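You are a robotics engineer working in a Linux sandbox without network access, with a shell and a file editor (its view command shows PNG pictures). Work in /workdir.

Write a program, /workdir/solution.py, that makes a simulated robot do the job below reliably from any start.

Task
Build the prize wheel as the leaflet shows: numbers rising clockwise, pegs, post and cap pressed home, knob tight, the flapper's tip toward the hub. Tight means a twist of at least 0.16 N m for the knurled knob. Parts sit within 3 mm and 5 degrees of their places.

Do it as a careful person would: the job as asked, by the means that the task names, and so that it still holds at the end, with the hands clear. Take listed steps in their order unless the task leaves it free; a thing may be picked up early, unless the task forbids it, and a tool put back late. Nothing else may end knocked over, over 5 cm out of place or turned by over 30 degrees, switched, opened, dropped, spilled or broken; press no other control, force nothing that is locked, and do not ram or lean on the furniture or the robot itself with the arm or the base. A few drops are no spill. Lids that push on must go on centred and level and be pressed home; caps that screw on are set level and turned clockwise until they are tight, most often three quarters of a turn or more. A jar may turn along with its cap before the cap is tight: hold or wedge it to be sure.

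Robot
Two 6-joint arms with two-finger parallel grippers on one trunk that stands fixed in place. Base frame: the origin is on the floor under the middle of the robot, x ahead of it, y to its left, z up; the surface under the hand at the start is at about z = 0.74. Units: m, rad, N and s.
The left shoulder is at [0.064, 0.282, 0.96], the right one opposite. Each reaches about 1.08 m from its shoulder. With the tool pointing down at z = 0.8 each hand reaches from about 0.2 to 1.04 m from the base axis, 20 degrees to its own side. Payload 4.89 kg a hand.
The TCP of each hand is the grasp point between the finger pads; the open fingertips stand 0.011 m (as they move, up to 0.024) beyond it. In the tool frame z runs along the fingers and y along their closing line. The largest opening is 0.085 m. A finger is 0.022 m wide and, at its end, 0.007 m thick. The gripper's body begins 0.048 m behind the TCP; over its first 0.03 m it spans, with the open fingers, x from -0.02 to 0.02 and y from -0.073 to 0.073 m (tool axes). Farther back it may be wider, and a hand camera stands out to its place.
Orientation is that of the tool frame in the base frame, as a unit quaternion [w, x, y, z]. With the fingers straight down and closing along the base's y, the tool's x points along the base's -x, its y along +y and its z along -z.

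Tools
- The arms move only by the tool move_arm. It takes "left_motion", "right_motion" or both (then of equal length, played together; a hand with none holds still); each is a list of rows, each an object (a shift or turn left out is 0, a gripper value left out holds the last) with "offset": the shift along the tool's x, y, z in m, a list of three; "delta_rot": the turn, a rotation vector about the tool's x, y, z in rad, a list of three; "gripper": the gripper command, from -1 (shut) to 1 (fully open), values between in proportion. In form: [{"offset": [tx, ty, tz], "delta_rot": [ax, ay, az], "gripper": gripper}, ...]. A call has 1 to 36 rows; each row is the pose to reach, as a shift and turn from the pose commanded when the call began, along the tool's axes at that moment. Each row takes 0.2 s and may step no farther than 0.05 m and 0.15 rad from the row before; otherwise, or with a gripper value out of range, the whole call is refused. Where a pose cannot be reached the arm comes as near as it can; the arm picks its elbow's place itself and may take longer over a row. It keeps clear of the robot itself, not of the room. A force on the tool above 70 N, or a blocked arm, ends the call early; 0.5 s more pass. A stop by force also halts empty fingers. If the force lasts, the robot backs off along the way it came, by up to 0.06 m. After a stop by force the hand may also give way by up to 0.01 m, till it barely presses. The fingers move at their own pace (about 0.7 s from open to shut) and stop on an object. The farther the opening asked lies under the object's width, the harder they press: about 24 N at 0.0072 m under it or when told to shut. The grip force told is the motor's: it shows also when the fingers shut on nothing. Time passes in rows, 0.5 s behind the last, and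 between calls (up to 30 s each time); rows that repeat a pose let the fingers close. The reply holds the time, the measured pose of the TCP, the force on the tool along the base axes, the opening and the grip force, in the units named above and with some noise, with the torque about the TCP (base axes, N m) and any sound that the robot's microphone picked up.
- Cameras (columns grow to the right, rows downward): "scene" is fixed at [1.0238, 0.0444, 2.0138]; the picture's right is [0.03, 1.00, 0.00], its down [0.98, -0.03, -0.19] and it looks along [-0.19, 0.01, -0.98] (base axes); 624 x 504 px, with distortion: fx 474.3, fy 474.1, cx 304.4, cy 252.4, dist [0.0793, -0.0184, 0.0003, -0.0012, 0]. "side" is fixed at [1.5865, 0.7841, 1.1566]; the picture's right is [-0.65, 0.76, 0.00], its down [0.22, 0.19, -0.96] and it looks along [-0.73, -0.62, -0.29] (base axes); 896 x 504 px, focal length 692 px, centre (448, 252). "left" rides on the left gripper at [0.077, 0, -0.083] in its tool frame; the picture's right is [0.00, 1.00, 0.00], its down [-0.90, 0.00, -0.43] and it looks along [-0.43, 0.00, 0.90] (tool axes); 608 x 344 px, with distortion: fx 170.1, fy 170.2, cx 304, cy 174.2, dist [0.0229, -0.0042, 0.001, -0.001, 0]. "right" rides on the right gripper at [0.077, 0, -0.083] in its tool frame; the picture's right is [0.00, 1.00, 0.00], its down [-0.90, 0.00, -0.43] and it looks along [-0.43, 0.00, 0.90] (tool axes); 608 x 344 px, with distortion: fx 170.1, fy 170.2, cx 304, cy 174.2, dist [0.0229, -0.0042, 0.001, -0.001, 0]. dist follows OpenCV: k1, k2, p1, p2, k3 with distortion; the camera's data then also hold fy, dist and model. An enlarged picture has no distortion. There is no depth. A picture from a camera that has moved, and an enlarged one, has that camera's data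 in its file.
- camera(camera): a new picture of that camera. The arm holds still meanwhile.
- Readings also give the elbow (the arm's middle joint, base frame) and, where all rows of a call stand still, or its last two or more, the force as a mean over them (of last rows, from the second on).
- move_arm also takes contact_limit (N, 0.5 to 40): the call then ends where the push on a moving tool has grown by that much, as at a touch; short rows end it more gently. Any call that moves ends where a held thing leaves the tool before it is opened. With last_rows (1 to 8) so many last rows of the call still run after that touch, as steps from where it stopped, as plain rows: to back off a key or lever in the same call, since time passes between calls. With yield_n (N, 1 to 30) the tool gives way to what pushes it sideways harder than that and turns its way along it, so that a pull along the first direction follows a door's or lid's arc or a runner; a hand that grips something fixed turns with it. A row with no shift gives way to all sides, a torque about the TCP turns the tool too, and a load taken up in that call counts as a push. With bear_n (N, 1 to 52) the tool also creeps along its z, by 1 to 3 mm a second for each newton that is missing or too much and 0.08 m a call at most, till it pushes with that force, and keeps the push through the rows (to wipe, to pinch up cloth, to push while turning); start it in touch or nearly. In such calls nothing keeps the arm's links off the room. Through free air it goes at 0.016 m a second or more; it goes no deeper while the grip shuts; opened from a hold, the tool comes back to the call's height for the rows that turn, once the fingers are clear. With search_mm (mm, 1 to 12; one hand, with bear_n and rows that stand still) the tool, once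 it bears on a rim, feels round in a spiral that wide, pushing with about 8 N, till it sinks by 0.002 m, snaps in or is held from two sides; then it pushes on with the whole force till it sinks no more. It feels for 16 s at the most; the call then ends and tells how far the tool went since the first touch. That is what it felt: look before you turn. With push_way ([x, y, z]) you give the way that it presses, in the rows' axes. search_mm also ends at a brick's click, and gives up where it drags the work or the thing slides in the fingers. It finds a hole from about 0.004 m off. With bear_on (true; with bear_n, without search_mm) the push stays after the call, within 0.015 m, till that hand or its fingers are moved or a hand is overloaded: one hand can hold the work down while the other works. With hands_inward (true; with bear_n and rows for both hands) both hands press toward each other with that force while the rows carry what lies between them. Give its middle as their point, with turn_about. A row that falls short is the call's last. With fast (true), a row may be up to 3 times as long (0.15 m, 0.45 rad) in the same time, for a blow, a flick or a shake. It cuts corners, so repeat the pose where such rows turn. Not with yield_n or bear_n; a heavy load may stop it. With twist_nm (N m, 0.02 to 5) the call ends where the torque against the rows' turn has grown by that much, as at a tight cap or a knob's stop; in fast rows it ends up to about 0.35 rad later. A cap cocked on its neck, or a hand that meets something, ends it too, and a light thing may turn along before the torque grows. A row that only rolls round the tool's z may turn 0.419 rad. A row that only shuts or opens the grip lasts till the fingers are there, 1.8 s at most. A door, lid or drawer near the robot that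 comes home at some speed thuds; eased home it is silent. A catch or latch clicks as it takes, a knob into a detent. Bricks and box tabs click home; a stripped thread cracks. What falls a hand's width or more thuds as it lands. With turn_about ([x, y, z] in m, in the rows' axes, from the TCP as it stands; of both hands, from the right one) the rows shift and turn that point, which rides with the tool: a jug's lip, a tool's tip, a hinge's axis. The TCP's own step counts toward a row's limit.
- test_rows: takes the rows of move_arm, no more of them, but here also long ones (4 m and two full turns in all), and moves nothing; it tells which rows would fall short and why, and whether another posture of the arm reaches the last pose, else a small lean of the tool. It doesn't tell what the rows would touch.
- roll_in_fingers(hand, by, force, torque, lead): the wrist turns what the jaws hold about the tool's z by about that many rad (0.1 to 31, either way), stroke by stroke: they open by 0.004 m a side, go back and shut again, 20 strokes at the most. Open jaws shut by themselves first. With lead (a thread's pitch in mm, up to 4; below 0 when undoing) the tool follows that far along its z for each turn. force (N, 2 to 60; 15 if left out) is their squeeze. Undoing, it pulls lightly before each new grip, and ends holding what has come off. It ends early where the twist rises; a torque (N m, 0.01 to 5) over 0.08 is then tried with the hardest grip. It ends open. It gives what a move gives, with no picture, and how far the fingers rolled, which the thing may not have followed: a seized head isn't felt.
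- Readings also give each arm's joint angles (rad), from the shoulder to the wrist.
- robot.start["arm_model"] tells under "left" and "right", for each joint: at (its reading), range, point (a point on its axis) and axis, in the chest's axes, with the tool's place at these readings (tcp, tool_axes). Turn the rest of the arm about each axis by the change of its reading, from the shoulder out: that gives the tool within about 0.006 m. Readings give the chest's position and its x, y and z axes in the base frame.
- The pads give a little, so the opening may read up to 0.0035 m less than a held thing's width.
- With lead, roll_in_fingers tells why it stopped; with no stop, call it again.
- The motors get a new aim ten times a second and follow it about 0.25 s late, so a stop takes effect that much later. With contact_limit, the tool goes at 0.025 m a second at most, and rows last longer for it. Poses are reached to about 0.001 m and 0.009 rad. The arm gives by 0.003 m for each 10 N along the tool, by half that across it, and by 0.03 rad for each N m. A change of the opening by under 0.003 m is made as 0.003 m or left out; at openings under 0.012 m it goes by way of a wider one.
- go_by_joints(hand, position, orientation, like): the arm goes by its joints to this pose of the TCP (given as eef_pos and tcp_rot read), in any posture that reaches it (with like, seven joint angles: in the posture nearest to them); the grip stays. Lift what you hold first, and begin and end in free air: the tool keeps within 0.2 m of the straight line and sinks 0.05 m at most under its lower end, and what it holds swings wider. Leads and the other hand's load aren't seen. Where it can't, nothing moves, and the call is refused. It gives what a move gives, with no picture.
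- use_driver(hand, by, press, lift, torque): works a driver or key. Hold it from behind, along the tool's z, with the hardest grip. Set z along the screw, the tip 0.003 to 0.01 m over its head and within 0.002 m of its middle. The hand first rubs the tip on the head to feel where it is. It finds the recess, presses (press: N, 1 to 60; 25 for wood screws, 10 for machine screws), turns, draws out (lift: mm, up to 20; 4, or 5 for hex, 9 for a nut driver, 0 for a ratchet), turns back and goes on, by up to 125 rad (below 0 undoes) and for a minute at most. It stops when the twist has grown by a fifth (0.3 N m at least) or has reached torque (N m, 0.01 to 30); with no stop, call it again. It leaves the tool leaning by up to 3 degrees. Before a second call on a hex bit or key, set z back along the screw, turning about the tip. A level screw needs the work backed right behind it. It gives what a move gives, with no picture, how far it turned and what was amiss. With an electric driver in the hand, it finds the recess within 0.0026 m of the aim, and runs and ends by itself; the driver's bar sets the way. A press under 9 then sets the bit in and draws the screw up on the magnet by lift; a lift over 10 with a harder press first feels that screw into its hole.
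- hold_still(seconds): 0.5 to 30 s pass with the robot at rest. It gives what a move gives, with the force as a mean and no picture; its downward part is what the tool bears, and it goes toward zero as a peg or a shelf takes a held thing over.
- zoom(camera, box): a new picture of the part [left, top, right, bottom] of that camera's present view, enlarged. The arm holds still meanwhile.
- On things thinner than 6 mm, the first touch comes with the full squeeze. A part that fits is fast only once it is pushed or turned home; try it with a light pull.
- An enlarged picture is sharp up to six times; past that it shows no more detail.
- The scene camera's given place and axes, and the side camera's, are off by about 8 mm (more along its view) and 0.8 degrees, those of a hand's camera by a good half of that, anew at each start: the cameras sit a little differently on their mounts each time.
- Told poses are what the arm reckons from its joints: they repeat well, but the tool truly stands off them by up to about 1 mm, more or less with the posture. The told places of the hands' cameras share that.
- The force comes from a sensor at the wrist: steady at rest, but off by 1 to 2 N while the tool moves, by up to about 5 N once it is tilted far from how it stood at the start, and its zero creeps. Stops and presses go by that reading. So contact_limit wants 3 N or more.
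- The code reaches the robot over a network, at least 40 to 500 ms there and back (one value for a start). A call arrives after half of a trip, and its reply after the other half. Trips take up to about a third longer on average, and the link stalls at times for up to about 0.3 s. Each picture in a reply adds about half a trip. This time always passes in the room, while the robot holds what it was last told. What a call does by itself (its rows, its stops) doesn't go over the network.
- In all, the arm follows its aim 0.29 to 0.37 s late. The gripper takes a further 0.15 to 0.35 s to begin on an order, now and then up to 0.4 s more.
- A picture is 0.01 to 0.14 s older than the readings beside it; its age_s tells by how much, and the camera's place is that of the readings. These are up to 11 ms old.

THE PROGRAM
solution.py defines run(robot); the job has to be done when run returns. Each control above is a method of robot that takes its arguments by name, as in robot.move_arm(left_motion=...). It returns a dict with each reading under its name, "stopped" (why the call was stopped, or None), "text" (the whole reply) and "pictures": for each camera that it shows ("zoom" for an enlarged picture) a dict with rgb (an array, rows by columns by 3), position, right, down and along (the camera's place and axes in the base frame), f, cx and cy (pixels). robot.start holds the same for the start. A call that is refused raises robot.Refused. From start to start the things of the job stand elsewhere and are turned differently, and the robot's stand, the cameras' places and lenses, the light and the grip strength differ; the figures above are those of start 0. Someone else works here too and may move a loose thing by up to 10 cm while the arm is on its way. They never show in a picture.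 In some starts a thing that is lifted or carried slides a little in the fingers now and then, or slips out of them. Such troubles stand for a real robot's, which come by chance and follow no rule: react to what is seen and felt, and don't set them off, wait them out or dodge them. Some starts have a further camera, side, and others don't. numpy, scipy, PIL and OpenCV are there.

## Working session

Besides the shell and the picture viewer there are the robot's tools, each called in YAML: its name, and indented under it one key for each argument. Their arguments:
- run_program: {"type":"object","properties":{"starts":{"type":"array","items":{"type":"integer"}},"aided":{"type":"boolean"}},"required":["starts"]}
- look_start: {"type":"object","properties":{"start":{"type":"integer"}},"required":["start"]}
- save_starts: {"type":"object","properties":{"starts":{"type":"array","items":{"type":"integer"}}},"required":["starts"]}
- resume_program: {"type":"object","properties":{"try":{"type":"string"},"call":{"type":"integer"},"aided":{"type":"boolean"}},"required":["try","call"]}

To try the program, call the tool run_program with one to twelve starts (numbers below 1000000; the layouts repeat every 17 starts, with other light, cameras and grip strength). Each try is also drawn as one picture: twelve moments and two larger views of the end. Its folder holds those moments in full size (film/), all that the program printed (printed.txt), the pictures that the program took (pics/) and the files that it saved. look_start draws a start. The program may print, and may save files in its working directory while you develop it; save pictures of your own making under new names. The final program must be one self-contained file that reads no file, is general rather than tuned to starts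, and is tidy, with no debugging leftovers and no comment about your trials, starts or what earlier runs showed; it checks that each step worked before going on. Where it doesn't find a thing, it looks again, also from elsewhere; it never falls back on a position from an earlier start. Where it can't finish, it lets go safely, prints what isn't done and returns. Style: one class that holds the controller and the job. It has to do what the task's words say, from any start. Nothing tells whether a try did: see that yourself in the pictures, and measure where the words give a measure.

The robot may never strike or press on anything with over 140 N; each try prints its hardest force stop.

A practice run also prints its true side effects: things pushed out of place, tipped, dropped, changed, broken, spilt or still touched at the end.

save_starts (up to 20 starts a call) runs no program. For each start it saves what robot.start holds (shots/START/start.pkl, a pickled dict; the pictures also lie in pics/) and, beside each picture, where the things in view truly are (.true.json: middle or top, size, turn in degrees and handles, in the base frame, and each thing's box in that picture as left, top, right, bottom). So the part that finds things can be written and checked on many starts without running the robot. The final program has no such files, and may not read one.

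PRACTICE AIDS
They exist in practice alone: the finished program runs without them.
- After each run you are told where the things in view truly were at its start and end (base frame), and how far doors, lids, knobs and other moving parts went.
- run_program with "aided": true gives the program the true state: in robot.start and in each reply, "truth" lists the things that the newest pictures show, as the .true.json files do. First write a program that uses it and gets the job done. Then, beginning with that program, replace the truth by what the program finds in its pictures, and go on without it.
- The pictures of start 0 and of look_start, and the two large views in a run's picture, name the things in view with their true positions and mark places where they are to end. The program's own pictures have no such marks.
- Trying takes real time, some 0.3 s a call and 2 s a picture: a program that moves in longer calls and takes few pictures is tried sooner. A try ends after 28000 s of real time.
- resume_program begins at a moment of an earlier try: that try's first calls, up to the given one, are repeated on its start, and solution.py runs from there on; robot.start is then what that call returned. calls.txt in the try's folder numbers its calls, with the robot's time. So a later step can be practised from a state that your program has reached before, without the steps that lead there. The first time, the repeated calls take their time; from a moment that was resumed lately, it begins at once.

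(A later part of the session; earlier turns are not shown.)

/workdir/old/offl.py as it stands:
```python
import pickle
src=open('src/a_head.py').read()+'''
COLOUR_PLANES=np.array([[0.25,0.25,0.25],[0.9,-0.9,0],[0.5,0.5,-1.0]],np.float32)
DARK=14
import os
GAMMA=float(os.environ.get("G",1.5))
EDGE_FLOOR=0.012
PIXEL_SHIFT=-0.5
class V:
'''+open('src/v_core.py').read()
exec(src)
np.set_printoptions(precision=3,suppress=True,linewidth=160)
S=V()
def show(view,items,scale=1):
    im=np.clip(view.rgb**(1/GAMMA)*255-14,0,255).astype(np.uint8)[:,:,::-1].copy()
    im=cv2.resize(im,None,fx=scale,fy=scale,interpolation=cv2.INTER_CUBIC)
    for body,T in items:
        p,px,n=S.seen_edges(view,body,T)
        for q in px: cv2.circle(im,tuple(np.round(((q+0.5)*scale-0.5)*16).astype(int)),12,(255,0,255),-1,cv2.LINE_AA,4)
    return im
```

```bash
cd /workdir; cat src/i_job.py; cat src/z_dev.py; cat build.py; cat pr.sh; cat offl.py; cat t_plan.py; ls; ls view
```

```text
    # ------------------------------------------------------------ handling

    def opening(self, hand, tool, width, solids):
        """The widest useful opening around a part for which the fingers have room."""
        for spare in np.array([20, 14, 10, 8]) * MM:
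            if self.room(hand, tool[None], hand_spheres(width + spare), solids).min() > 2.5 * MM:
                return width + spare
        return width + 6 * MM

    @staticmethod
    def alike(name, T, like):
        """Of the poses that are all the same as T for a round part, the one nearest to like."""
        return T @ turn(z=heading(inverse(T) @ like)) if KINDS[name].turns == 1 or name in PEGS else T

    def take(self, move):
        """Looks at a part from above, grips it and lifts it."""
        hand, name, hold = move.hand, move.name, move.hold
        tool = move.part @ hold.tool
        self.travel(hand, shift(z=HOVER + KINDS[name].rest[2, 3]) @ tool, hold.width + 20 * MM)
        if not self.measure(hand, name):
            raise Trouble(f"the {name} isn't where it was")
        part = self.alike(name, self.things[name].T, move.part)
        tool, solids = part @ hold.tool, self.solids([name])
        if norm(twist_between(move.part, part)[3:]) > 0.5 or np.isinf(self.effort(hand, tool[None], hold.width + 6 * MM, solids)):
            return False
        self.go(hand, shift(z=CLOSE + carry(part, KINDS[name].corners)[:, 2].max() - part[2, 3] - 10 * MM) @ tool,
                self.opening(hand, tool, hold.width, solids))
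        self.slide(hand, tool, contact_limit=6)
        self.note("at grasp", twist_between(tool, self.tool(hand)) / MM, self.force(hand))
        if self.tool(hand)[2, 3] > tool[2, 3] + 2.5 * MM:
            self.go(hand, shift(z=HOVER) @ tool)
            raise Trouble(f"the fingers met something at the {name}")
        self.relax(hand)
        self.grip(hand, 0)
        self.note("grip", self.width(hand), hold.width, self.force(hand))
        if abs(self.width(hand) + 1.5 * MM - hold.width) > 3.5 * MM:
            self.grip(hand, hold.width + 8 * MM)
            self.go(hand, shift(z=HOVER) @ tool)
            raise Trouble(f"the fingers missed the {name}")
        grip = inverse(self.tool(hand)) @ self.things[name].T
        grip[1, 3] = inverse(hold.tool)[1, 3]
        self.held = Record(hand=hand, name=name, grip=grip, width=self.width(hand))
        self.go(hand, shift(z=HOVER) @ tool, pace=0.5)
        return True

    def let_go(self):
        """Opens the fingers and lifts them off."""
        hand, name = self.held.hand, self.held.name
        self.relax(hand)
        width, self.held = self.held.width + 1.5 * MM, None
        self.grip(hand, self.opening(hand, self.tool(hand), width, self.solids([name])))
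        self.go(hand, shift(z=HOVER) @ self.tool(hand), pace=0.5)

    def goal_for(self, place, planned):
        """The tool's pose that brings the held part to a place, near to the planned pose of the tool."""
        return self.alike(self.held.name, place, planned @ self.held.grip) @ inverse(self.held.grip)

    def lower(self, place, planned, entry, depth):
        """Lowers the held part onto a place till it touches, with a last look at it just before it can
        meet a rim. Returns how high above the place it stopped."""
        hand, name = self.held.hand, self.held.name
        self.slide(hand, shift(z=entry + 8 * MM) @ self.goal_for(place, planned), contact_limit=5)
        self.measure_load()
        goal = self.goal_for(place, planned)
        if not self.possible(hand, goal, self.held.width, self.solids([name])):
            raise Trouble(f"the {name} has slid too far in the fingers")
        over = shift(z=entry + 5 * MM) @ goal
        self.follow(hand, [*self.line(self.tool(hand), over), *self.line(over, shift(z=-depth) @ goal)], contact_limit=5)
        self.note("down", name, self.height_over(place) / MM, self.force(hand), twist_between(goal, self.tool(hand)) / MM)
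        return self.height_over(place)

    def height_over(self, place):
        return self.things[self.held.name].T[2, 3] - place[2, 3]

    def set_down(self, place):
        """Lays the held part on a free place of the table."""
        name, planned = self.held.name, place @ inverse(self.held.grip)
        self.travel(self.held.hand, shift(z=25 * MM) @ planned)
        self.slide(self.held.hand, shift(z=-6 * MM) @ planned, contact_limit=4)
        self.note("laid", name, self.height_over(place) / MM)
        self.let_go()
        self.set_thing(name, place)

    def lay_aside(self):
        """Lays the held part down wherever the hand can do so best."""
        hand, name = self.held.hand, self.held.name
        places = np.vstack([shift(*spot, TABLE) @ spins(12) @ KINDS[name].rest for spot in self.free_spots(name)])
        costs = self.effort(hand, places @ inverse(self.held.grip), self.held.width + 8 * MM, self.solids([name]))
        self.set_down(places[costs.argmin()])

    def push(self, hand, force, **options):
        """Bears straight down with a force."""
        way = (-self.tool(hand)[2, :3]).tolist()
        rows = self.rows(hand, [self.tool(hand)] * 8)
        reply = self.call("move_arm", **{hand + "_motion": rows}, bear_n=force, push_way=way, **options)
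        self.note("push", force, reply["stopped"], self.force(hand), [line for line in reply["text"].splitlines() if "touch" in line or "heard" in line])

    def fit(self, move):
        """Brings the held part into its seat and lets it go."""
        hand, name = move.hand, move.name
        host, fitting = SEATS[name][0], FITTINGS[name]
        for attempt in range(3):
            self.travel(hand, shift(z=fitting.entry + 30 * MM) @ self.things[host].T @ move.seat @ move.hold.tool)
            if name != "wheel":
                self.measure_work(hand)
            place = self.things[host].T @ move.seat
            self.heard = ""
            height = self.lower(self.rocked(name, place), place @ move.hold.tool, fitting.entry, 4 * MM)
            if height > fitting.within and attempt:
                self.push(hand, 8, search_mm=4)
                self.relax(hand)
                self.slide(hand, shift(z=-4 * MM - self.height_over(place)) @ self.tool(hand), contact_limit=5)
                height = self.height_over(place)
                self.note("searched", name, height / MM, self.force(hand))
            if height < fitting.within:
                break
            self.go(hand, shift(z=fitting.entry + 30 * MM - height) @ self.tool(hand), pace=0.5)
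        else:
            raise Trouble(f"the {name} doesn't go into its seat")
        if fitting.press:
            self.slide(hand, shift(z=-height - (5.5 if name in PEGS else 2) * MM) @ self.tool(hand), contact_limit=12)
            self.note("stuck", name, self.height_over(place) / MM, self.force(hand), self.heard)
        if name == "knob":
            self.screw(hand, place)
        place = self.alike(name, place, self.things[name].T)
        self.let_go()
        self.set_thing(name, place, inverse(self.things[host].T) @ place)
        if "snap" in self.heard:
            self.home.add(name)
        self.measure_work(hand)
        if name != "wheel":
            self.inspect(hand, name)

    def rocked(self, name, place):
        """A peg's place as it leans when the wheel rocks under the push on its rim."""
        if name not in PEGS:
            return place
        mouth = place @ shift(z=10 * MM)
        axis = np.cross(UP, unit((place - self.things["wheel"].T)[:3, 3]))
        return nudged(mouth, np.r_[0, 0, 0, axis * 2 * DEG]) @ shift(z=-10 * MM)

    def screw(self, hand, place):
        self.push(hand, 4)
        self.note("knob at", self.height_over(place) / MM)
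        held, self.held = self.held, None
        for _ in range(2):
            reply = self.call("roll_in_fingers", hand=hand, by=25, lead=1.25, torque=0.25, force=30)
            self.note("rolled", (self.tool(hand) @ held.grip)[2, 3] - place[2, 3], self.force(hand), [l for l in reply["text"].splitlines() if ":" not in l or l.split(":")[0] not in self.robot.start or "torque" in l or "time" in l])
        self.held = held
        self.held.width = 0.0326
        self.home.add("knob")

    def press_home(self, name):
        """Presses on a part's top with the shut fingertips till it snaps in."""
        top = shift(z=KINDS[name].corners[:, 2].max()) @ DOWN @ shift(z=-fingertip(0))
        solids = self.solids([name])
        options = [(cost + 0.1 * np.abs(joints - self.joints_for(hand, self.tool(hand))).sum(), hand, spin)
                   for hand in HANDS for tools in [self.things[name].T @ ROUND @ top]
                   for spin, cost, joints in zip(ROUND, self.effort(hand, tools, 0, solids), self.joints_for(hand, tools))]
        cost, hand, spin = min(options, key=lambda option: option[0])
        if np.isinf(cost):
            raise Trouble(f"no hand can press on the {name}")
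        self.travel(hand, shift(z=30 * MM) @ self.things[name].T @ spin @ top, 0)
        self.measure_work(hand)
        self.inspect(hand, name)
        tool, self.heard = self.things[name].T @ spin @ top, ""
        way = [*self.line(self.tool(hand), shift(z=14 * MM) @ tool), shift(z=-10 * MM) @ tool]
        touched = self.follow(hand, way, contact_limit=5)
        self.note("touched", name, twist_between(tool, self.tool(hand)) / MM, self.force(hand), self.heard)
        for force in (20, 34) if touched else ():
            if "snap" not in self.heard:
                self.push(hand, force)
                self.note("pressed", name, twist_between(tool, self.tool(hand)) / MM, self.heard)
        self.relax(hand)
        self.go(hand, shift(z=30 * MM) @ tool, pace=0.3)
        self.measure_work(hand)
        self.inspect(hand, name)
        self.home.add(name)

    def turn_wheel(self, angle):
        """Turns the mounted wheel by its hub."""
        wheel, hold = self.things["wheel"].T, KINDS["wheel"].holds[len(KINDS["wheel"].holds) // 2]
        sweep = np.linspace(0, angle, int(abs(angle) / (15 * DEG)) + 2)
        options = []
        for hand in HANDS:
            for spin in ROUND:
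                tools = np.array([wheel @ spin @ turn(z=a) @ shift(z=4 * MM) @ hold.tool for a in sweep])
                jump = np.abs(np.diff(self.joints_for(hand, tools)[:, 5])).max() > 1
                far = norm(self.tool(hand)[:3, 3] - wheel[:3, 3])
                cost = self.effort(hand, tools, hold.width + 6 * MM, self.solids()).max()
                options.append((np.inf if jump else cost + 0.3 * far, hand, tools[0]))
        cost, hand, tool = min(options, key=lambda option: option[0])
        if np.isinf(cost):
            raise Trouble("no hand can turn the wheel")
        self.travel(hand, shift(z=HOVER) @ tool, hold.width + 8 * MM)
        self.measure_work(hand)
        wheel, goal = self.things["wheel"].T, wheel @ turn(z=angle)
        tool = pose((*wheel[:2, 3], tool[2, 3]), tool[:3, :3])
        self.go(hand, shift(z=CLOSE) @ tool)
        self.slide(hand, tool, contact_limit=6)
        self.grip(hand, hold.width - 4 * MM)
        self.slide(hand, nudged(self.tool(hand), np.r_[0, 0, 0, 0, 0, angle]))
        self.note("turned", self.force(hand), self.reading[hand + "_ft_torque"])
        self.grip(hand, hold.width + 8 * MM)
        self.move_thing("wheel", wheel @ turn(z=angle))
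        self.go(hand, shift(z=HOVER) @ self.tool(hand), pace=0.5)
        self.measure_work(hand)

    # ------------------------------------------------------------ the job

    def advance(self, names):
        """Makes the next move toward fitting the easiest of some alike parts."""
        for name in self.in_the_way() if names == ["wheel"] else ():
            move = self.plan(name, aside=True)
            if move:
                self.note("plan aside", move)
                return self.take(move) and self.set_down(move.place)
        if not any(name in self.things for name in names):
            raise Trouble(f"the {names[0]} isn't to be seen")
        moves = [move for move in (self.plan(name) for name in names if name in self.things) if move]
        if not moves:
            raise Trouble(f"no hand can take the {names[0]}")
        move = min(moves, key=lambda move: move.cost)
        self.note("plan", move)
        if getattr(move, "turn", 0):
            self.turn_wheel(move.turn)
        elif self.take(move):
            self.set_down(move.place) if hasattr(move, "place") else self.fit(move)

    def recover(self):
        """Gets the hands clear and empty, and finds the loose parts anew."""
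        for hand in HANDS:
            if self.tool(hand)[2, 3] < TABLE + 0.13:
                self.slide(hand, shift(z=HOVER) @ self.tool(hand), pace=0.5)
        if self.held:
            self.lay_aside()
        self.survey()

    def next_move(self):
        """Does the next thing of the leaflet's first open step. Returns whether anything was left to do."""
        for names in STEPS:
            loose = [name for name in names if not self.fitted(name)]
            proud = [name for name in names if FITTINGS[name].press and name not in self.home]
            if loose:
                self.advance(loose)
            elif proud:
                self.press_home(proud[0])
            else:
                continue
            return True
        return False

    def build(self):
        if self.table is None:
            self.get_bearings()
        troubles, troubled = 0, False
        while troubles < 8:
            try:
                if troubled:
                    self.recover()
                troubled = False
                self.checkpoint()
                if not self.next_move():
                    return
            except Trouble as trouble:
                print("trouble:", trouble)
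                troubles, troubled = troubles + 1, True


def run(robot):
    WheelBuilder(robot).build()


# ======== development hooks (not part of the final program)
import base64, pickle, time, traceback, zlib
np.set_printoptions(precision=2, suppress=True, linewidth=200)
STATE = None
STOP = None


class Dev(WheelBuilder):
    calls = 0
    shots = 0
    truth = {}

    def call(self, control, **arguments):
        self.calls += 1
        reply = super().call(control, **arguments)
        if reply.get("stopped"):
            print("   stop:", str(reply["stopped"])[:110])
        if reply.get("truth"):
            self.truth = reply["truth"]
        return reply

    def note(self, *args):
        out, T = [], None
        for a in args:
            if isinstance(a, np.ndarray) and a.shape == (4, 4):
                T = a
                out.append("(%.1f %.1f %.1f h%.1f t%.1f)" % (*(a[:3, 3] * 1000 - (0, 0, 740)), heading(a) / DEG, np.arccos(min(a[2, 2], 1)) / DEG))
            elif isinstance(a, Record) and hasattr(a, "rgb"):
                im = np.clip(np.maximum(a.rgb, 0) ** (1 / GAMMA) * 255 - 14, 0, 255).astype(np.uint8)[:, :, ::-1].copy()
                for p in self.seen_edges(a, KINDS[args[1]].body, T)[1]:
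                    cv2.circle(im, (int(p[0] * 16), int(p[1] * 16)), 10, (255, 0, 255), -1, cv2.LINE_AA, 4)
                self.shots += 1
                tag = "v%03d_%s_%s" % (self.shots, args[0], args[1].replace(" ", ""))
                cv2.imwrite(tag + ".jpg", im)
                keep = {**vars(a), "rgb": a.rgb.astype(np.float16)}
                pickle.dump((keep, args[1], T, {n: (t.T, t.seat) for n, t in self.things.items()}, self.held and vars(self.held), {h: self.tool(h) for h in HANDS}), open(tag + ".pkl", "wb"))
                out.append("v%03d" % self.shots)
            elif isinstance(a, Record):
                out.append("%s %s tilt %d w%.0f cost %.1f turn %d %s" % (a.name, a.hand, round(a.hold.tilt / DEG), a.hold.width / MM, a.cost, round(getattr(a, "turn", 0) / DEG), a.place[:2, 3] if hasattr(a, "place") else ""))
            elif isinstance(a, float):
                out.append("%.4g" % a)
            elif isinstance(a, np.ndarray) and args[0] in ('calibrate', 'adjust') and a.shape == (3,):
                out.append(str(a * 1000))
            else:
                out.append(str(a))
        if args[0] != "find":
            print("[%d %.0fs]" % (self.calls, self.reading["time"]), *out)

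    def checkpoint(self):
        keep = {k: v for k, v in vars(self).items() if k not in ("robot", "lens")}
        keep["reading"] = {k: v for k, v in self.reading.items() if k != "pictures"}
        keep["things"] = {n: (t.T, t.seat) for n, t in self.things.items()}
        keep["lens"] = {c: Record(**{**vars(v), "rgb": None}) for c, v in self.lens.items()}
        pickle.dump(keep, open("state%04d.pkl" % self.calls, "wb"))
        print("== checkpoint", self.calls, "real %.0f" % (time.time() - BEGAN))
        if STOP and self.fitted(STOP):
            raise KeyboardInterrupt


def run(robot):
    global BEGAN
    BEGAN = time.time()
    if STATE:
        job = Dev.__new__(Dev)
        vars(job).update(pickle.loads(zlib.decompress(base64.b64decode(STATE))))
        job.home = getattr(job, 'home', set()); job.heard = ''
        job.robot, things, job.things = robot, job.things, {}
        for name, (T, seat) in things.items():
            job.set_thing(name, T, seat)
        job.reading.update(robot.start)
    else:
        job = Dev(robot)
    try:
        job.build()
    except KeyboardInterrupt:
        pass
    except Exception:
        print(traceback.format_exc()[-700:])
    print("real %.0f s, %d calls" % (time.time() - BEGAN, job.calls))
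    print("\n" * 1900)
"""python3 build.py [final] [state=FILE] [stop=NAME] [extra=FILE]"""
import sys,glob,re,base64,zlib
opt=dict(a.split('=') if '=' in a else (a,1) for a in sys.argv[1:])
src=''.join(open(f).read() for f in sorted(glob.glob('/workdir/src/[a-y]_*.py')))
if 'final' in opt:
    src=''.join(l for l in src.splitlines(True) if not re.match(r'\s*self\.(note|checkpoint)\(',l))
else:
    dev=open('/workdir/src/z_dev.py').read()
    if 'state' in opt: dev=dev.replace('STATE = None','STATE = %r'%base64.b64encode(zlib.compress(open(opt['state'],'rb').read())).decode())
    if 'stop' in opt: dev=dev.replace('STOP = None','STOP = %r'%opt['stop'])
    src+=dev
    if 'extra' in opt: src+=open(opt['extra']).read()
open('/workdir/solution.py','w').write(src)
compile(src,'solution.py','exec')
print(len(src.splitlines()),'lines')
#!/bin/bash
grep -v '^ *$' runs/$1*/printed.txt | grep -v 'stop: stopped in row . (.* hand): the force on the tool changed' | grep -v '^    \|^  File' | cut -c1-${2:-200}
import pickle,time,sys,glob
from mont import mont
exec(''.join(open(f).read() for f in sorted(glob.glob('/workdir/src/[a-y]_*.py'))))
class V(WheelBuilder):
    def __init__(self): self.things={}; self.notes=[]; self.held=None; self.doubt=0; self.chance=np.random.default_rng(0)
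    def note(self,*a): self.notes.append(a)
np.set_printoptions(precision=3,suppress=True,linewidth=160)
def to8(im): return np.clip(np.maximum(im,0)**(1/GAMMA)*255-14,0,255).astype(np.uint8)[:,:,::-1].copy()
def replay(f):
    keep,name,T,things,held,tools=pickle.load(open(f,'rb'))
    v=Record(**keep); v.rgb=v.rgb.astype(np.float32)
    S=V()
    for n,(t,seat) in things.items(): S.set_thing(n,t,seat)
    S.held=held and Record(**held); S.tools=tools
    return S,v,name,T
def draw(S,v,body,T,im=None,col=(255,0,255)):
    if im is None: im=to8(v.rgb)
    for p in S.seen_edges(v,body,T)[1]: cv2.circle(im,(int(p[0]*16),int(p[1]*16)),10,col,-1,cv2.LINE_AA,4)
    return im
def state(f):
    S=V(); d=pickle.load(open(f,'rb')); things=d.pop('things'); vars(S).update(d)
    for n,(T,seat) in things.items(): S.set_thing(n,T,seat)
    return S
def put(S,hand,T):
    S.reading[hand+'_eef_pos']=T[:3,3]; S.reading[hand+'_tcp_rot']=np.roll(Rotation.from_matrix(T[:3,:3]).as_quat(),1)
from offl import *
for s in map(int,sys.argv[1:]) if len(sys.argv)>1 else range(17):
    S=V()
    G=pickle.load(open(f'survey/layout{s}.pkl','rb'))
    for n,T in G.items(): S.set_thing(n,T)
    b=G['base'][:2,3]; S.table=np.array([[b[0]-0.42,b[1]-0.58],[b[0]+0.4,b[1]+0.6]])
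    out=[];t0=time.time()
    def show(m):
        n=m.name
        if hasattr(m,'step'): return n[:3]+n[-1]+':%sDRAG(%.2f,%.2f)/%.1f'%(m.hand[0].upper(),*m.step[:2,3],m.cost)
        return n[:3]+n[-1]+':%s%+d%s/%.1f'%(m.hand[0].upper(),round(m.hold.tilt/DEG),'~'*m.hold.rough,m.cost)+('>(%.2f,%.2f)'%tuple(m.place[:2,3]) if hasattr(m,'place') else 'T%d'%round(m.turn/DEG) if m.turn else '')
    for names in STEPS:
        for k in range(30):
            loose=[n for n in names if not S.fitted(n)]
            if not loose: break
            try: m=S.choose(loose)
            except Trouble:
                n=loose[0]; out.append('NONE-%s(%.2f,%.2f)'%(n,*S.things[n].T[:2,3])); S.set_thing(n,S.things[SEATS[n][0]].T@S.seats(n)[1][0],S.seats(n)[1][0]); continue
            n=m.name
            if m.cost>1.5: out.append(('EARLY ' if n not in names else '')+show(m))
            if hasattr(m,'step'): S.set_thing(n,m.step@S.things[n].T); continue
            if hasattr(m,'place'): S.set_thing(n,m.place); continue
            host=SEATS[n][0]
            if m.turn: S.move_thing(host,S.things[host].T@turn(z=m.turn))
            seat=m.seat if n!='post' else SEATS[n][1][0]
            S.set_thing(n,S.things[host].T@seat,seat)
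    print(s,'%.0fs'%(time.time()-t0),' '.join(out),flush=True)
build.py
corr0.pkl
mont.py
offl.py
old
pics
pr.sh
rel.pkl
runs
shots
solution.py
src
start0
survey
t_find.py
t_load.py
t_plan.py
t_truth.py
t_wheel.py
truth.pkl
view
a.png
b.png
c.png
d.png
d1.py
d2.py
d3.py
d4.py
d5.py
e1.py
f0.png
f1.png
f10.png
f11.png
f12.png
f13.png
f14.png
f15.png
f16.png
f2.png
f3.png
f4.png
f5.png
f6.png
f7.png
f8.png
f9.png
m.png
o0.png
o1.png
o10.png
o11.png
o12.png
o13.png
o14.png
o15.png
o16.png
o2.png
o3.png
o4.png
o5.png
o6.png
o7.png
o8.png
o9.png
p0.txt
p1.txt
q0.png
q1.png
q2.png
q3.png
q4.png
scenes0.png
scenes1.png
scenes2.png
st.pkl
t1.py
t2.py
t3.py
x1.py
```

```bash
cd /workdir; ./pr.sh 017 260; cat view/d4.py; cat t_load.py; ls runs runs/017*; cat view/e1.py
```

```text
[15 24s] calibrate left 0.936 [609.64 -11.84 746.53]
[17 28s] calibrate left 0.8293 [608.32  -9.16 743.26]
[19 33s] calibrate left 0.9142 [608.5  -11.22 745.79]
[22 40s] calibrate left 0.8742 [612.49  -8.94 745.67]
[22 40s] adjust left 0.9055 [ 1.16 -2.09  6.   -0.6  -0.51  1.45] [609.83 -10.42 740.  ]
[26 53s] calibrate right 0.9186 [608.76  -7.09 736.99]
[29 60s] calibrate right 0.9299 [613.86 -11.2  737.52]
[31 64s] calibrate right 0.9605 [610.38 -14.96 738.67]
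[33 69s] calibrate right 0.9236 [606.61 -12.52 738.13]
[33 69s] adjust right 0.9331 [ 2.02 -0.12 -2.86  8.14  1.54 -2.06] [609.96 -10.23 740.  ]
[33 69s] adjust scene 0.892 [ 2.72 -5.31 -3.64 -4.85  3.13 14.86] [609.96 -10.23 740.  ]
== checkpoint 33 real 88
[33 69s] plan bearing left tilt 0 w48 cost 0.2 turn 0 
[36 85s] locate bearing 0.8301 (416.0 -331.2 -0.3 h0.0 t0.0) v001
[38 89s] at grasp [ 0.07 -0.06  0.17 -6.2   1.27  1.71] [0.1 0.3 0.4]
[39 92s] grip 0.0472 0.048 [0.2 0.2 0.5]
[42 97s] locate base 0.9616 (609.8 -10.1 -0.0 h-89.7 t0.0) v002
[44 100s] load bearing 0.8814 (609.6 -10.2 92.4 h15.1 t0.3) v003 [-0.19  0.18 -0.19 -0.15  0.32  0.01]
[45 105s] down bearing 0.08432 [-0.2  0.2  2. ] [ 0.29  0.28  0.08 -1.08  8.03 -1.07]
[48 108s] locate base 0.9 (609.8 -10.3 -0.0 h-89.8 t0.0) v004
[49 108s] inspect bearing 0.7611 (609.5 -9.7 21.6 h15.0 t0.0) v005 [-0.08  0.67 -0.39  0.    0.    0.  ]
== checkpoint 49 real 132
[49 108s] plan wheel left tilt 0 w38 cost 0.0 turn 0 
[51 114s] locate wheel 0.9524 (553.2 374.0 -0.2 h-19.2 t0.0) v006
[53 118s] at grasp [ 0.31  0.12  0.1  -0.26  1.98 -1.19] [-0.3 -0.2  0.2]
[54 121s] grip 0.0382 0.038 [-0.8  0.4 -0.4]
[58 129s] load wheel 0.9477 (609.9 -9.8 92.5 h-64.2 t0.2) v007 [ 0.2   0.2  -0.04  1.3   1.    0.01]
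[59 133s] down wheel -0.4572 [ 0.3 -0.5  2.4] [-0.14  0.18 -0.46 -4.1  -3.77  3.24]
[62 137s] locate wheel 0.9765 (609.5 -10.4 31.8 h-64.0 t0.0) v008
== checkpoint 62 real 166
[62 137s] plan peg 1 right tilt 25 w10 cost 0.2 turn 0 
[65 146s] locate peg 1 0.7767 (634.2 -202.0 4.8 h-87.5 t90.0) v009
[67 151s] at grasp [-0.45 -0.55 -0.17  2.82  1.31  2.51] [-0.1  0.2  0.7]
[68 153s] grip 0.0101 0.01 [-0.1  0.1  0.7]
[72 162s] locate wheel 0.8916 (610.5 -9.2 31.9 h-63.8 t0.0) v010
[74 165s] load peg 1 0.9287 (550.1 -99.7 52.1 h26.1 t2.1) v011 [ 0.11  0.2   0.08  0.07 -1.18 -1.61]
[75 168s] down peg 1 3.34 [0.1 0.3 1.3] [ 0.21  0.39  3.14  3.34 -8.19  5.17]
   stop: stopped in row 2 (right hand): the arm was blocked (forearm on something outside); the commanded pose is now t
[76 170s] stuck peg 1 14.4 [ 0.4  0.1 -0.8] 
[79 174s] locate wheel 0.8569 (610.4 -9.4 32.0 h-63.7 t0.0) v012
[80 174s] inspect peg 1 0.4375 (550.3 -100.0 41.8 h26.6 t1.1) v013 [ 0.78  0.05  7.85  1.71 18.35 -0.  ]
trouble: the peg 1 isn't in its seat
== checkpoint 93 real 235
[93 183s] plan peg 1 right tilt 25 w10 cost 0.2 turn 0 
[95 197s] locate peg 1 0.8252 (466.3 -157.8 4.8 h80.2 t90.0) v014
[95 197s] locate peg 3 0.9091 (482.2 -153.8 5.0 h22.2 t90.0) v015
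[97 201s] at grasp [ 0.31  0.47 -0.06  7.12  1.32 -2.67] [1.  0.2 0.5]
[98 203s] grip 0.0101 0.01 [1.1 0.1 0.5]
[101 210s] locate wheel 0.8886 (610.6 -9.1 32.0 h-63.6 t0.0) v016
[103 213s] load peg 1 0.8208 (550.7 -99.7 51.8 h26.1 t2.2) v017 [-0.11  0.48  0.42 -0.89 -0.78  6.13]
   stop: stopped in row 2 (right hand): the arm was blocked (forearm on something outside); the commanded pose is now t
[104 216s] down peg 1 4.708 [-0.3 -1.   0.4] [-0.12  0.87  4.46  5.69 -9.   -0.87]
   stop: stopped in row 2 (right hand): the arm was blocked (forearm on something outside); the commanded pose is now t
[105 218s] stuck peg 1 17.07 [ 0.6  0.3 -0.8] 
[108 222s] locate wheel 0.8635 (610.4 -8.6 32.0 h-63.0 t0.0) v018
[109 222s] inspect peg 1 0.3816 (551.3 -99.7 34.0 h26.7 t0.8) v019 [ 0.67  0.44  0.07 -3.6  13.64  0.  ]
trouble: the peg 1 isn't in its seat
== checkpoint 121 real 302
[121 229s] plan peg 2 left tilt 35 w10 cost 0.3 turn 0 
[124 248s] locate peg 2 0.9701 (534.1 -112.5 4.9 h173.6 t90.0) v020
[124 248s] locate peg 3 1 (478.7 -158.8 5.0 h-1.9 t90.0) v021
[126 253s] at grasp [ 0.11 -0.16  0.   -1.84  0.42 -1.78] [0.1 0.  0.2]
[127 255s] grip 0.0097 0.01 [0.1 0.3 0.4]
[131 264s] locate wheel 0.811 (609.3 -10.2 31.9 h-63.3 t0.0) v022
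[133 268s] load peg 2 0.8979 (559.7 88.6 50.4 h-18.6 t1.7) v023 [ 0.88  0.   -0.3  -0.54  3.38  3.39]
[134 270s] down peg 2 2.996 [ 0.1 -0.7  0.1] [-0.07 -0.39  2.96  2.81 -2.72 -2.54]
[135 272s] stuck peg 2 -1.094 [-0.2  0.1 10.7] 
[140 278s] locate wheel 0.8897 (609.4 -10.6 31.7 h-63.6 t0.0) v024
[141 278s] inspect peg 2 0.8926 (561.5 86.4 36.5 h-18.9 t1.8) v025 [ 1.11 -0.73  2.75  5.85 30.64  0.  ]
== checkpoint 141 real 358
[141 278s] plan peg 1 right tilt 0 w10 cost 2.5 turn 0 [0.27 0.2 ]
[144 288s] locate peg 1 0.8728 (805.3 -304.2 4.9 h50.3 t90.0) v026
[144 288s] locate segment 3 0.9804 (724.5 -282.0 -0.0 h82.1 t0.0) v027
[146 293s] at grasp [-0.51 -0.07  0.1  -1.81 -0.85 -3.31] [-0.5 -0.1 -0.2]
[147 295s] grip 0.0097 0.01 [-0.6 -0.1  0.1]
[150 305s] laid peg 1 -0.4254
== checkpoint 152 real 388
[152 308s] plan peg 1 right tilt 35 w10 cost 0.1 turn 0 
[154 311s] locate peg 1 0.947 (273.3 198.8 4.9 h59.9 t90.0) v028
[156 315s] at grasp [-0.17  0.19 -0.09 -1.54 -3.24 -4.06] [ 0.4 -0.3  0.8]
[157 317s] grip 0.0097 0.01 [ 0.5 -0.1  0.6]
trouble: the right hand has no free way
[161 325s] laid peg 1 -0.5994
== checkpoint 175 real 430
[175 336s] plan peg 1 right tilt 25 w10 cost 0.1 turn 0 
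[177 349s] locate peg 1 0.9697 (479.4 -158.7 4.8 h-1.8 t90.0) v029
[179 353s] at grasp [ 0.74 -0.03  0.64  1.31 -0.75  0.7 ] [ 0.1 -0.2 -0.2]
[180 355s] grip 0.0101 0.01 [ 0.2 -0.1 -0.2]
[183 362s] locate wheel 0.9057 (611.0 -9.2 31.9 h-63.2 t0.0) v030
[185 365s] load peg 1 0.8153 (551.6 -100.3 51.8 h26.7 t2.0) v031 [ 0.22  0.03  0.26  0.19  1.05 -1.98]
   stop: stopped in row 2 (right hand): the arm was blocked; the commanded pose is now the measured one
[186 368s] down peg 1 3.451 [-1.1  0.5  1.1] [  0.01   0.2    3.21   2.42 -10.27   1.05]
   stop: stopped in row 2 (right hand): the arm was blocked (forearm on something outside); the commanded pose is now t
[187 370s] stuck peg 1 4.589 [-0.6  0.1  1.1] 
[190 373s] locate wheel 0.8548 (610.8 -8.7 32.1 h-61.6 t0.0) v032
[191 373s] inspect peg 1 0.8476 (553.5 -101.8 40.2 h28.3 t0.3) v033 [ 0.11  0.    6.04 -1.51 -4.45 -0.  ]
== checkpoint 191 real 477
[193 378s] locate wheel 0.9432 (610.5 -9.0 31.9 h-61.6 t0.0) v034
[194 378s] inspect peg 1 0.9091 (553.9 -101.7 37.0 h28.3 t1.4) v035 [ 0.86  0.1   3.08  0.19 23.88 -0.  ]
[195 382s] touched peg 1 [ 0.05  0.2   2.    4.37 -0.96 -0.8 ] [-0.3 -0.6  0.7] 
[196 385s] push 20 None [-1.1 -1.7 18.4] []
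[196 385s] pressed peg 1 [ 1.45 -0.1  -0.4   5.83 -6.78 -0.8 ] 
[197 388s] push 34 None [-4.  -6.7 34.5] []
[197 388s] pressed peg 1 [  2.35  -0.2   -1.     0.5  -10.18  -0.8 ] 
[202 394s] locate wheel 0.9715 (610.9 -9.4 31.7 h-61.2 t0.0) v036
[203 394s] inspect peg 1 0.9355 (554.8 -102.8 33.9 h28.7 t1.3) v037 [  0.62  -0.1    0.16   2.79 -22.71  -0.  ]
== checkpoint 203 real 512
[205 398s] locate wheel 0.9873 (610.4 -10.0 31.7 h-61.3 t0.0) v038
[206 398s] inspect peg 2 1 (558.7 86.4 35.1 h-16.6 t1.3) v039 [  0.76   0.72   1.4  -17.78  14.52  -0.  ]
[207 402s] touched peg 2 [ 0.61 -0.17  0.26 -0.38 -4.46 -0.97] [1.  0.5 1.8] 
[208 405s] push 20 None [-1.2  0.1 19.3] ['heard: snap']
[208 405s] pressed peg 2 [ 1.41  0.93 -4.84  3.34 -2.98 -0.97] snap
[213 411s] locate wheel 0.9703 (610.4 -10.6 31.9 h-61.6 t0.0) v040
[214 411s] inspect peg 2 1 (559.0 85.9 33.0 h-16.9 t0.3) v041 [ 0.62  0.45 -0.91  3.26 -4.36 -0.  ]
== checkpoint 214 real 543
[214 411s] plan cover left tilt 0 w40 cost 0.0 turn 0 
[217 422s] locate cover 0.9716 (866.1 307.4 0.1 h0.0 t0.0) v042
[219 426s] at grasp [-0.67  0.44 -0.32  6.   -4.    2.  ] [-0.1  0.1  0.3]
[220 428s] grip 0.0396 0.0396 [-0.2  0.5  1.3]
[223 434s] locate wheel 0.9991 (610.2 -10.5 31.6 h-61.6 t0.0) v043
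[225 436s] load cover 0.9526 (611.0 -10.7 92.5 h-30.0 t0.3) v044 [ 0.02 -0.14 -0.1   0.38 -1.62  0.01]
[226 440s] down cover 0.7237 [-0.4 -0.2  1. ] [-0.03 -0.12  0.72  4.27 -1.21  5.2 ]
[229 444s] locate wheel 1 (610.1 -10.8 31.5 h-61.6 t0.0) v045
[230 444s] inspect cover 0.9624 (610.2 -10.7 56.2 h-29.5 t0.0) v046 [0.04 0.23 0.24 0.   0.   0.  ]
== checkpoint 230 real 588
[230 444s] plan knob right tilt 0 w33 cost 0.0 turn 0 
[233 453s] locate knob 0.988 (364.6 -187.3 -0.1 h0.0 t0.0) v047
[235 458s] at grasp [ 0.01  0.24  0.03 -1.98 -0.26 -1.19] [0.4 0.6 0.1]
[236 459s] grip 0.032 0.0326 [-0.1  0.2 -0.2]
[239 464s] locate wheel 0.9919 (610.4 -10.5 31.5 h-61.6 t0.0) v048
[241 467s] load knob 1 (609.3 -10.5 92.6 h15.0 t0.8) v049 [ 0.59  0.08 -0.65  0.16 -8.63  0.03]
[242 470s] down knob 9.594 [0.6 0.7 2.1] [-0.4   0.06  9.59 11.91  3.11 -4.41]
[243 472s] push 4 None [-2.4  0.6  4.1] []
[243 472s] knob at 9.591
[244 540s] rolled 0.005791 [0.9 0.4 1.6] ['time: 540.1', 'left_mean force: [0.1, 0.07, 0.19]', 'left_ft_torque: [-0.04, 0.01, 0.01]', 'right_mean force: [0.96, -0.69, 0.56]', 'right_ft_torque: [0.1, 0.16, 0.02]', 'hardest press of base, trunk or arm so far: 78
[245 608s] rolled 0.003389 [1.2 0.9 1.5] ['time: 607.5', 'left_mean force: [0.21, 0.03, 0.16]', 'left_ft_torque: [-0.04, 0.02, 0.02]', 'right_mean force: [0.96, -0.02, 0.27]', 'right_ft_torque: [0.03, 0.18, 0.0]', 'hardest press of base, trunk or arm so far: 7
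[248 611s] locate wheel 1 (610.2 -10.7 31.6 h-61.7 t0.0) v050
[249 611s] inspect knob 0.9518 (609.4 -10.9 72.7 h15.0 t0.0) v051 [-0.82  0.02  0.76  0.    0.    0.  ]
== checkpoint 249 real 852
[249 611s] plan post left tilt 0 w16 cost 0.0 turn 0 
[253 624s] locate post 0.8334 (775.1 -65.4 15.0 h89.5 t0.0) v052
[253 624s] locate rack 0.5479 (772.4 47.6 -0.0 h91.6 t0.0) v053
[255 630s] at grasp [-0.07  0.3   0.49  0.35 -6.31 -6.33] [-0.1 -0.1  0.7]
[256 632s] grip 0.0158 0.016 [0.2 0.  0.9]
[259 636s] locate wheel 0.9946 (610.0 -10.5 31.4 h-61.4 t0.0) v054
[261 639s] load post 0.9406 (609.6 -152.1 43.4 h75.4 t1.6) v055 [  0.57   0.    -1.42  -1.3  -27.64  -0.08]
[262 642s] down post 11.94 [-0.1  0.  -0.8] [ -0.55   0.57  11.96  -6.6  -14.41  -1.35]
[265 645s] locate wheel 0.9954 (610.4 -10.3 31.3 h-61.4 t0.0) v056
[267 648s] load post 0.9013 (611.1 -151.6 41.4 h75.4 t0.4) v057 [-0.23  0.03  0.15 -0.77  3.87 -0.04]
[268 651s] down post 1.606 [-0.8  1.2  1.8] [-0.59 -0.17  1.6   5.39  3.67 -1.32]
[269 652s] stuck post 1.304 [-1.4  1.6  8.5] 
[274 659s] locate wheel 0.9976 (610.4 -10.5 31.4 h-61.3 t0.0) v058
[275 659s] inspect post 0.9085 (609.6 -152.3 21.3 h75.4 t1.4) v059 [ -0.1    1.21  -0.63  21.15 -10.67   0.  ]
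== checkpoint 275 real 913
[277 662s] locate wheel 0.9982 (610.4 -10.5 31.3 h-61.4 t0.0) v060
[278 662s] inspect post 0.9164 (609.7 -152.4 21.1 h75.4 t0.9) v061 [-0.13  1.09 -0.83 14.47 -6.28 -0.  ]
[279 666s] touched post [ 0.1  -0.26  0.83  1.09 -2.61  2.54] [-0.6 -0.6  1.5] 
[280 669s] push 20 None [-1.9  1.4 19. ] ['heard: snap']
[280 669s] pressed post [ 0.2  -0.96 -0.67 -3.79 -9.25  2.54] snap
[285 675s] locate wheel 0.9976 (610.5 -10.6 31.2 h-61.4 t0.0) v062
[286 675s] inspect post 0.856 (609.8 -152.5 20.8 h75.4 t0.2) v063 [-0.17  1.07 -1.19  3.78  0.04 -0.  ]
== checkpoint 286 real 951
[286 675s] plan flapper right tilt 0 w21 cost 0.1 turn 0 
[289 686s] locate flapper 0.9098 (749.6 -171.7 -0.1 h102.6 t0.0) v064
[291 690s] at grasp [ 0.05 -0.01 -0.06 -5.   -6.24  0.67] [-0.1 -0.2  0.2]
[292 692s] grip 0.0209 0.0212 [-0.1 -0.1  0.3]
[295 696s] locate wheel 0.9502 (610.8 -9.8 31.2 h-61.5 t0.0) v065
[297 699s] load flapper 0.9189 (612.2 -146.8 78.2 h90.4 t5.8) v066 [  -4.74   -0.32    4.99    0.16 -100.49    1.94]
[298 702s] down flapper 12.37 [-1.1  0.6  1.7] [ 0.21 -0.47 12.35  9.08  3.33 -5.27]
[301 705s] locate wheel 0.9313 (610.5 -9.6 31.2 h-61.6 t0.0) v067
[303 708s] load flapper 0.9049 (611.1 -151.9 82.9 h90.1 t0.6) v068 [-0.04  0.15 -0.16 -0.05  2.61 -1.57]
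[304 710s] down flapper 12.5 [0.  0.3 1.4] [-0.7   0.23 12.51 -3.44  5.08 -0.99]
   stop: stopped in row 8 (right hand): it sank and bears again, or is held from two sides; the commanded pose is now t
[305 716s] push 8 stopped in row 8 (right hand): it sank and bears again, or is held from two sides; the commanded pose is now the measured one [ 0.  -0.2  0.5] ['the right tool went since the first touch: [-0.0001, 0.0024, -0.0177]']
[306 718s] searched flapper -4.38 [-0.4 -0.1 -0.4]
[309 721s] locate wheel 0.9731 (610.7 -10.1 31.2 h-63.7 t0.0) v069
[310 721s] inspect flapper 0.7705 (610.0 -152.2 56.8 h89.0 t0.0) v070 [ -0.08   1.02  -0.16   0.     0.   -20.95]
== checkpoint 310 real 1029
[310 721s] plan cap right tilt 0 w18 cost 0.0 turn 0 
[312 727s] locate cap 0.8214 (636.6 -296.2 -0.4 h0.0 t0.0) v071
[314 731s] at grasp [-0.83 -0.31 -0.27  0.   -2.   -2.  ] [ 0.4 -0.1 -0.3]
[315 733s] grip 0.018 0.018 [ 0.3 -0.2 -0.5]
[318 738s] locate wheel 0.9885 (610.6 -9.5 31.2 h-62.8 t0.0) v072
[320 741s] load cap 1 (612.2 -150.3 80.5 h75.1 t4.6) v073 [-2.05 -0.1   2.9   0.18 76.48  0.  ]
[321 744s] down cap 0.5269 [ 0.3  1.6 -0.6] [-0.21  1.43  0.52  1.56  1.3  -0.66]
[322 746s] stuck cap -0.5731 [-1.8  2.9  1.1] 
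[326 751s] locate wheel 0.987 (610.6 -9.6 31.3 h-61.9 t0.0) v074
[327 751s] inspect cap 0.9107 (610.6 -151.5 67.2 h75.2 t1.3) v075 [  0.03   0.41   0.23   2.84 -22.9   -0.  ]
== checkpoint 327 real 1083
[329 754s] locate wheel 0.997 (610.6 -9.6 31.3 h-61.6 t0.0) v076
[330 754s] inspect cap 0.9821 (610.5 -151.3 67.2 h75.2 t1.7) v077 [  0.11   0.5    0.28   2.04 -30.36  -0.  ]
[331 758s] touched cap [-0.46 -0.52 -1.87  1.58  1.22  3.91] [0.2 0.  0.7] snap
[333 760s] locate wheel 0.9911 (610.7 -9.9 31.2 h-61.6 t0.0) v078
[334 760s] inspect cap 1 (610.0 -152.4 66.6 h75.2 t0.0) v079 [-0.78  0.9  -0.39 -0.41  0.24  0.  ]
== checkpoint 334 real 1100
real 1100 s, 334 calls
import sys; sys.path.insert(0,'/workdir')
from offl import *
ims=[]
for r in sys.argv[1:]:
  for f in sorted(glob.glob(f'runs/{r}*/v*_load_*.pkl')):
    S,view,name,_=replay(f)
    tool=S.tools[S.held.hand]; body=KINDS[name].body; T=tool@S.held.grip
    axes, pivot = tool[:3, :3].T, carry(tool, np.array([0, 0, fingertip(S.held.width) - 5 * MM]))
    moves = np.block([[axes, 0 * axes], [np.cross(axes, T[:3, 3] - pivot), axes]])
    blur = max(0.6 * MM * view.f / norm(pivot - view.pose[:3, 3]), 1.5)
    out=[]
    for tag,sl,fr in [('T',None,[.5*MM,.5*MM,.2*MM,.003,.003,.01]),
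          ('X',grid(span(10*MM,.7*MM),[0],[0],[0],[0],[0]),[2*MM,.5*MM,.2*MM,.003,.003,.01]),
          ('Z',grid([0],[0],span(10*MM,.7*MM),[0],[0],[0]),[.2*MM,.5*MM,2*MM,.003,.003,.01]),
          ('F',grid(span(10 * MM, 1 * MM), [0], span(9 * MM, 1.5 * MM), [0], span(0.24, 0.06), [0]),[2*MM,.5*MM,2*MM,.005,.05,.01])]:
        gs=[T] if sl is None else S.sweep(view,body,T,sl@moves,blur)
        F,s=max([S.refine([view],body,g,moves*np.c_[fr],(6,4,3,2,2)) for g in gs],key=lambda f:f[1])
        tw=twist_between(S.held.grip,inverse(tool)@F)
        out.append('%s %.2f(%4.1f %4.1f %4.0f)'%(tag,s,tw[0]/MM,tw[2]/MM,tw[4]/MM))
        if tag=='T' and r=='017' and name in('flapper','cap','post') and len(ims)<5: ims.append(draw(S,view,body,F))
    print(f[5:8],f.split('/')[-1][:4],name[:3]+name[-1],'|'.join(out))
for k,im in enumerate(ims): cv2.imwrite(f'view/q{k}.png',im)
from offl import *
for f in sorted(sum([glob.glob(f'runs/{r}*/v*load*.pkl') for r in sys.argv[1:]],[])):
    S,v,name,T=replay(f); tool=S.tools[S.held.hand]; t=time.time()
    T1,s=S.fit_load(v,tool)
    print(f[5:8],f[-22:-4],'%.2f'%s,(twist_between(S.held.grip,inverse(tool)@T1)/MM).round(1),'%.2fs'%(time.time()-t))
runs:
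002_start0
003_start0
004_start0
005_start0
006_start0
006_start1
006_start10
006_start11
006_start2
006_start3
006_start4
006_start5
006_start6
006_start7
006_start8
006_start9
007_start12
007_start13
007_start14
007_start15
007_start16
008_start0
009_start0
010_start0
011_start0
012_start0
013_start0
014_start0
015_start0
016_start0
017_start1

runs/017_start1:
calls.txt
film
film.png
pics
printed.txt
solution.py
state0033.pkl
state0049.pkl
state0062.pkl
state0093.pkl
state0121.pkl
state0141.pkl
state0152.pkl
state0175.pkl
state0191.pkl
state0203.pkl
state0214.pkl
state0230.pkl
state0249.pkl
state0275.pkl
state0286.pkl
state0310.pkl
state0327.pkl
state0334.pkl
v001_locate_bearing.jpg
v001_locate_bearing.pkl
v002_locate_base.jpg
v002_locate_base.pkl
v003_load_bearing.jpg
v003_load_bearing.pkl
v004_locate_base.jpg
v004_locate_base.pkl
v005_inspect_bearing.jpg
v005_inspect_bearing.pkl
v006_locate_wheel.jpg
v006_locate_wheel.pkl
v007_load_wheel.jpg
v007_load_wheel.pkl
v008_locate_wheel.jpg
v008_locate_wheel.pkl
v009_locate_peg1.jpg
v009_locate_peg1.pkl
v010_locate_wheel.jpg
v010_locate_wheel.pkl
v011_load_peg1.jpg
v011_load_peg1.pkl
v012_locate_wheel.jpg
v012_locate_wheel.pkl
v013_inspect_peg1.jpg
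v013_inspect_peg1.pkl
v014_locate_peg1.jpg
v014_locate_peg1.pkl
v015_locate_peg3.jpg
v015_locate_peg3.pkl
v016_locate_wheel.jpg
v016_locate_wheel.pkl
v017_load_peg1.jpg
v017_load_peg1.pkl
v018_locate_wheel.jpg
v018_locate_wheel.pkl
v019_inspect_peg1.jpg
v019_inspect_peg1.pkl
v020_locate_peg2.jpg
v020_locate_peg2.pkl
v021_locate_peg3.jpg
v021_locate_peg3.pkl
v022_locate_wheel.jpg
v022_locate_wheel.pkl
v023_load_peg2.jpg
v023_load_peg2.pkl
v024_locate_wheel.jpg
v024_locate_wheel.pkl
v025_inspect_peg2.jpg
v025_inspect_peg2.pkl
v026_locate_peg1.jpg
v026_locate_peg1.pkl
v027_locate_segment3.jpg
v027_locate_segment3.pkl
v028_locate_peg1.jpg
v028_locate_peg1.pkl
v029_locate_peg1.jpg
v029_locate_peg1.pkl
v030_locate_wheel.jpg
v030_locate_wheel.pkl
v031_load_peg1.jpg
v031_load_peg1.pkl
v032_locate_wheel.jpg
v032_locate_wheel.pkl
v033_inspect_peg1.jpg
v033_inspect_peg1.pkl
v034_locate_wheel.jpg
v034_locate_wheel.pkl
v035_inspect_peg1.jpg
v035_inspect_peg1.pkl
v036_locate_wheel.jpg
v036_locate_wheel.pkl
v037_inspect_peg1.jpg
v037_inspect_peg1.pkl
v038_locate_wheel.jpg
v038_locate_wheel.pkl
v039_inspect_peg2.jpg
v039_inspect_peg2.pkl
v040_locate_wheel.jpg
v040_locate_wheel.pkl
v041_inspect_peg2.jpg
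v041_inspect_peg2.pkl
v042_locate_cover.jpg
v042_locate_cover.pkl
v043_locate_wheel.jpg
v043_locate_wheel.pkl
v044_load_cover.jpg
v044_load_cover.pkl
v045_locate_wheel.jpg
v045_locate_wheel.pkl
v046_inspect_cover.jpg
v046_inspect_cover.pkl
v047_locate_knob.jpg
v047_locate_knob.pkl
v048_locate_wheel.jpg
v048_locate_wheel.pkl
v049_load_knob.jpg
v049_load_knob.pkl
v050_locate_wheel.jpg
v050_locate_wheel.pkl
v051_inspect_knob.jpg
v051_inspect_knob.pkl
v052_locate_post.jpg
v052_locate_post.pkl
v053_locate_rack.jpg
v053_locate_rack.pkl
v054_locate_wheel.jpg
v054_locate_wheel.pkl
v055_load_post.jpg
v055_load_post.pkl
v056_locate_wheel.jpg
v056_locate_wheel.pkl
v057_load_post.jpg
v057_load_post.pkl
v058_locate_wheel.jpg
v058_locate_wheel.pkl
v059_inspect_post.jpg
v059_inspect_post.pkl
v060_locate_wheel.jpg
v060_locate_wheel.pkl
v061_inspect_post.jpg
v061_inspect_post.pkl
v062_locate_wheel.jpg
v062_locate_wheel.pkl
v063_inspect_post.jpg
v063_inspect_post.pkl
v064_locate_flapper.jpg
v064_locate_flapper.pkl
v065_locate_wheel.jpg
v065_locate_wheel.pkl
v066_load_flapper.jpg
v066_load_flapper.pkl
v067_locate_wheel.jpg
v067_locate_wheel.pkl
v068_load_flapper.jpg
v068_load_flapper.pkl
v069_locate_wheel.jpg
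v069_locate_wheel.pkl
v070_inspect_flapper.jpg
v070_inspect_flapper.pkl
v071_locate_cap.jpg
v071_locate_cap.pkl
v072_locate_wheel.jpg
v072_locate_wheel.pkl
v073_load_cap.jpg
v073_load_cap.pkl
v074_locate_wheel.jpg
v074_locate_wheel.pkl
v075_inspect_cap.jpg
v075_inspect_cap.pkl
v076_locate_wheel.jpg
v076_locate_wheel.pkl
v077_inspect_cap.jpg
v077_inspect_cap.pkl
v078_locate_wheel.jpg
v078_locate_wheel.pkl
v079_inspect_cap.jpg
v079_inspect_cap.pkl

STEPS[:] = STEPS[:2] + [PEGS[:2]] + STEPS[9:]
```

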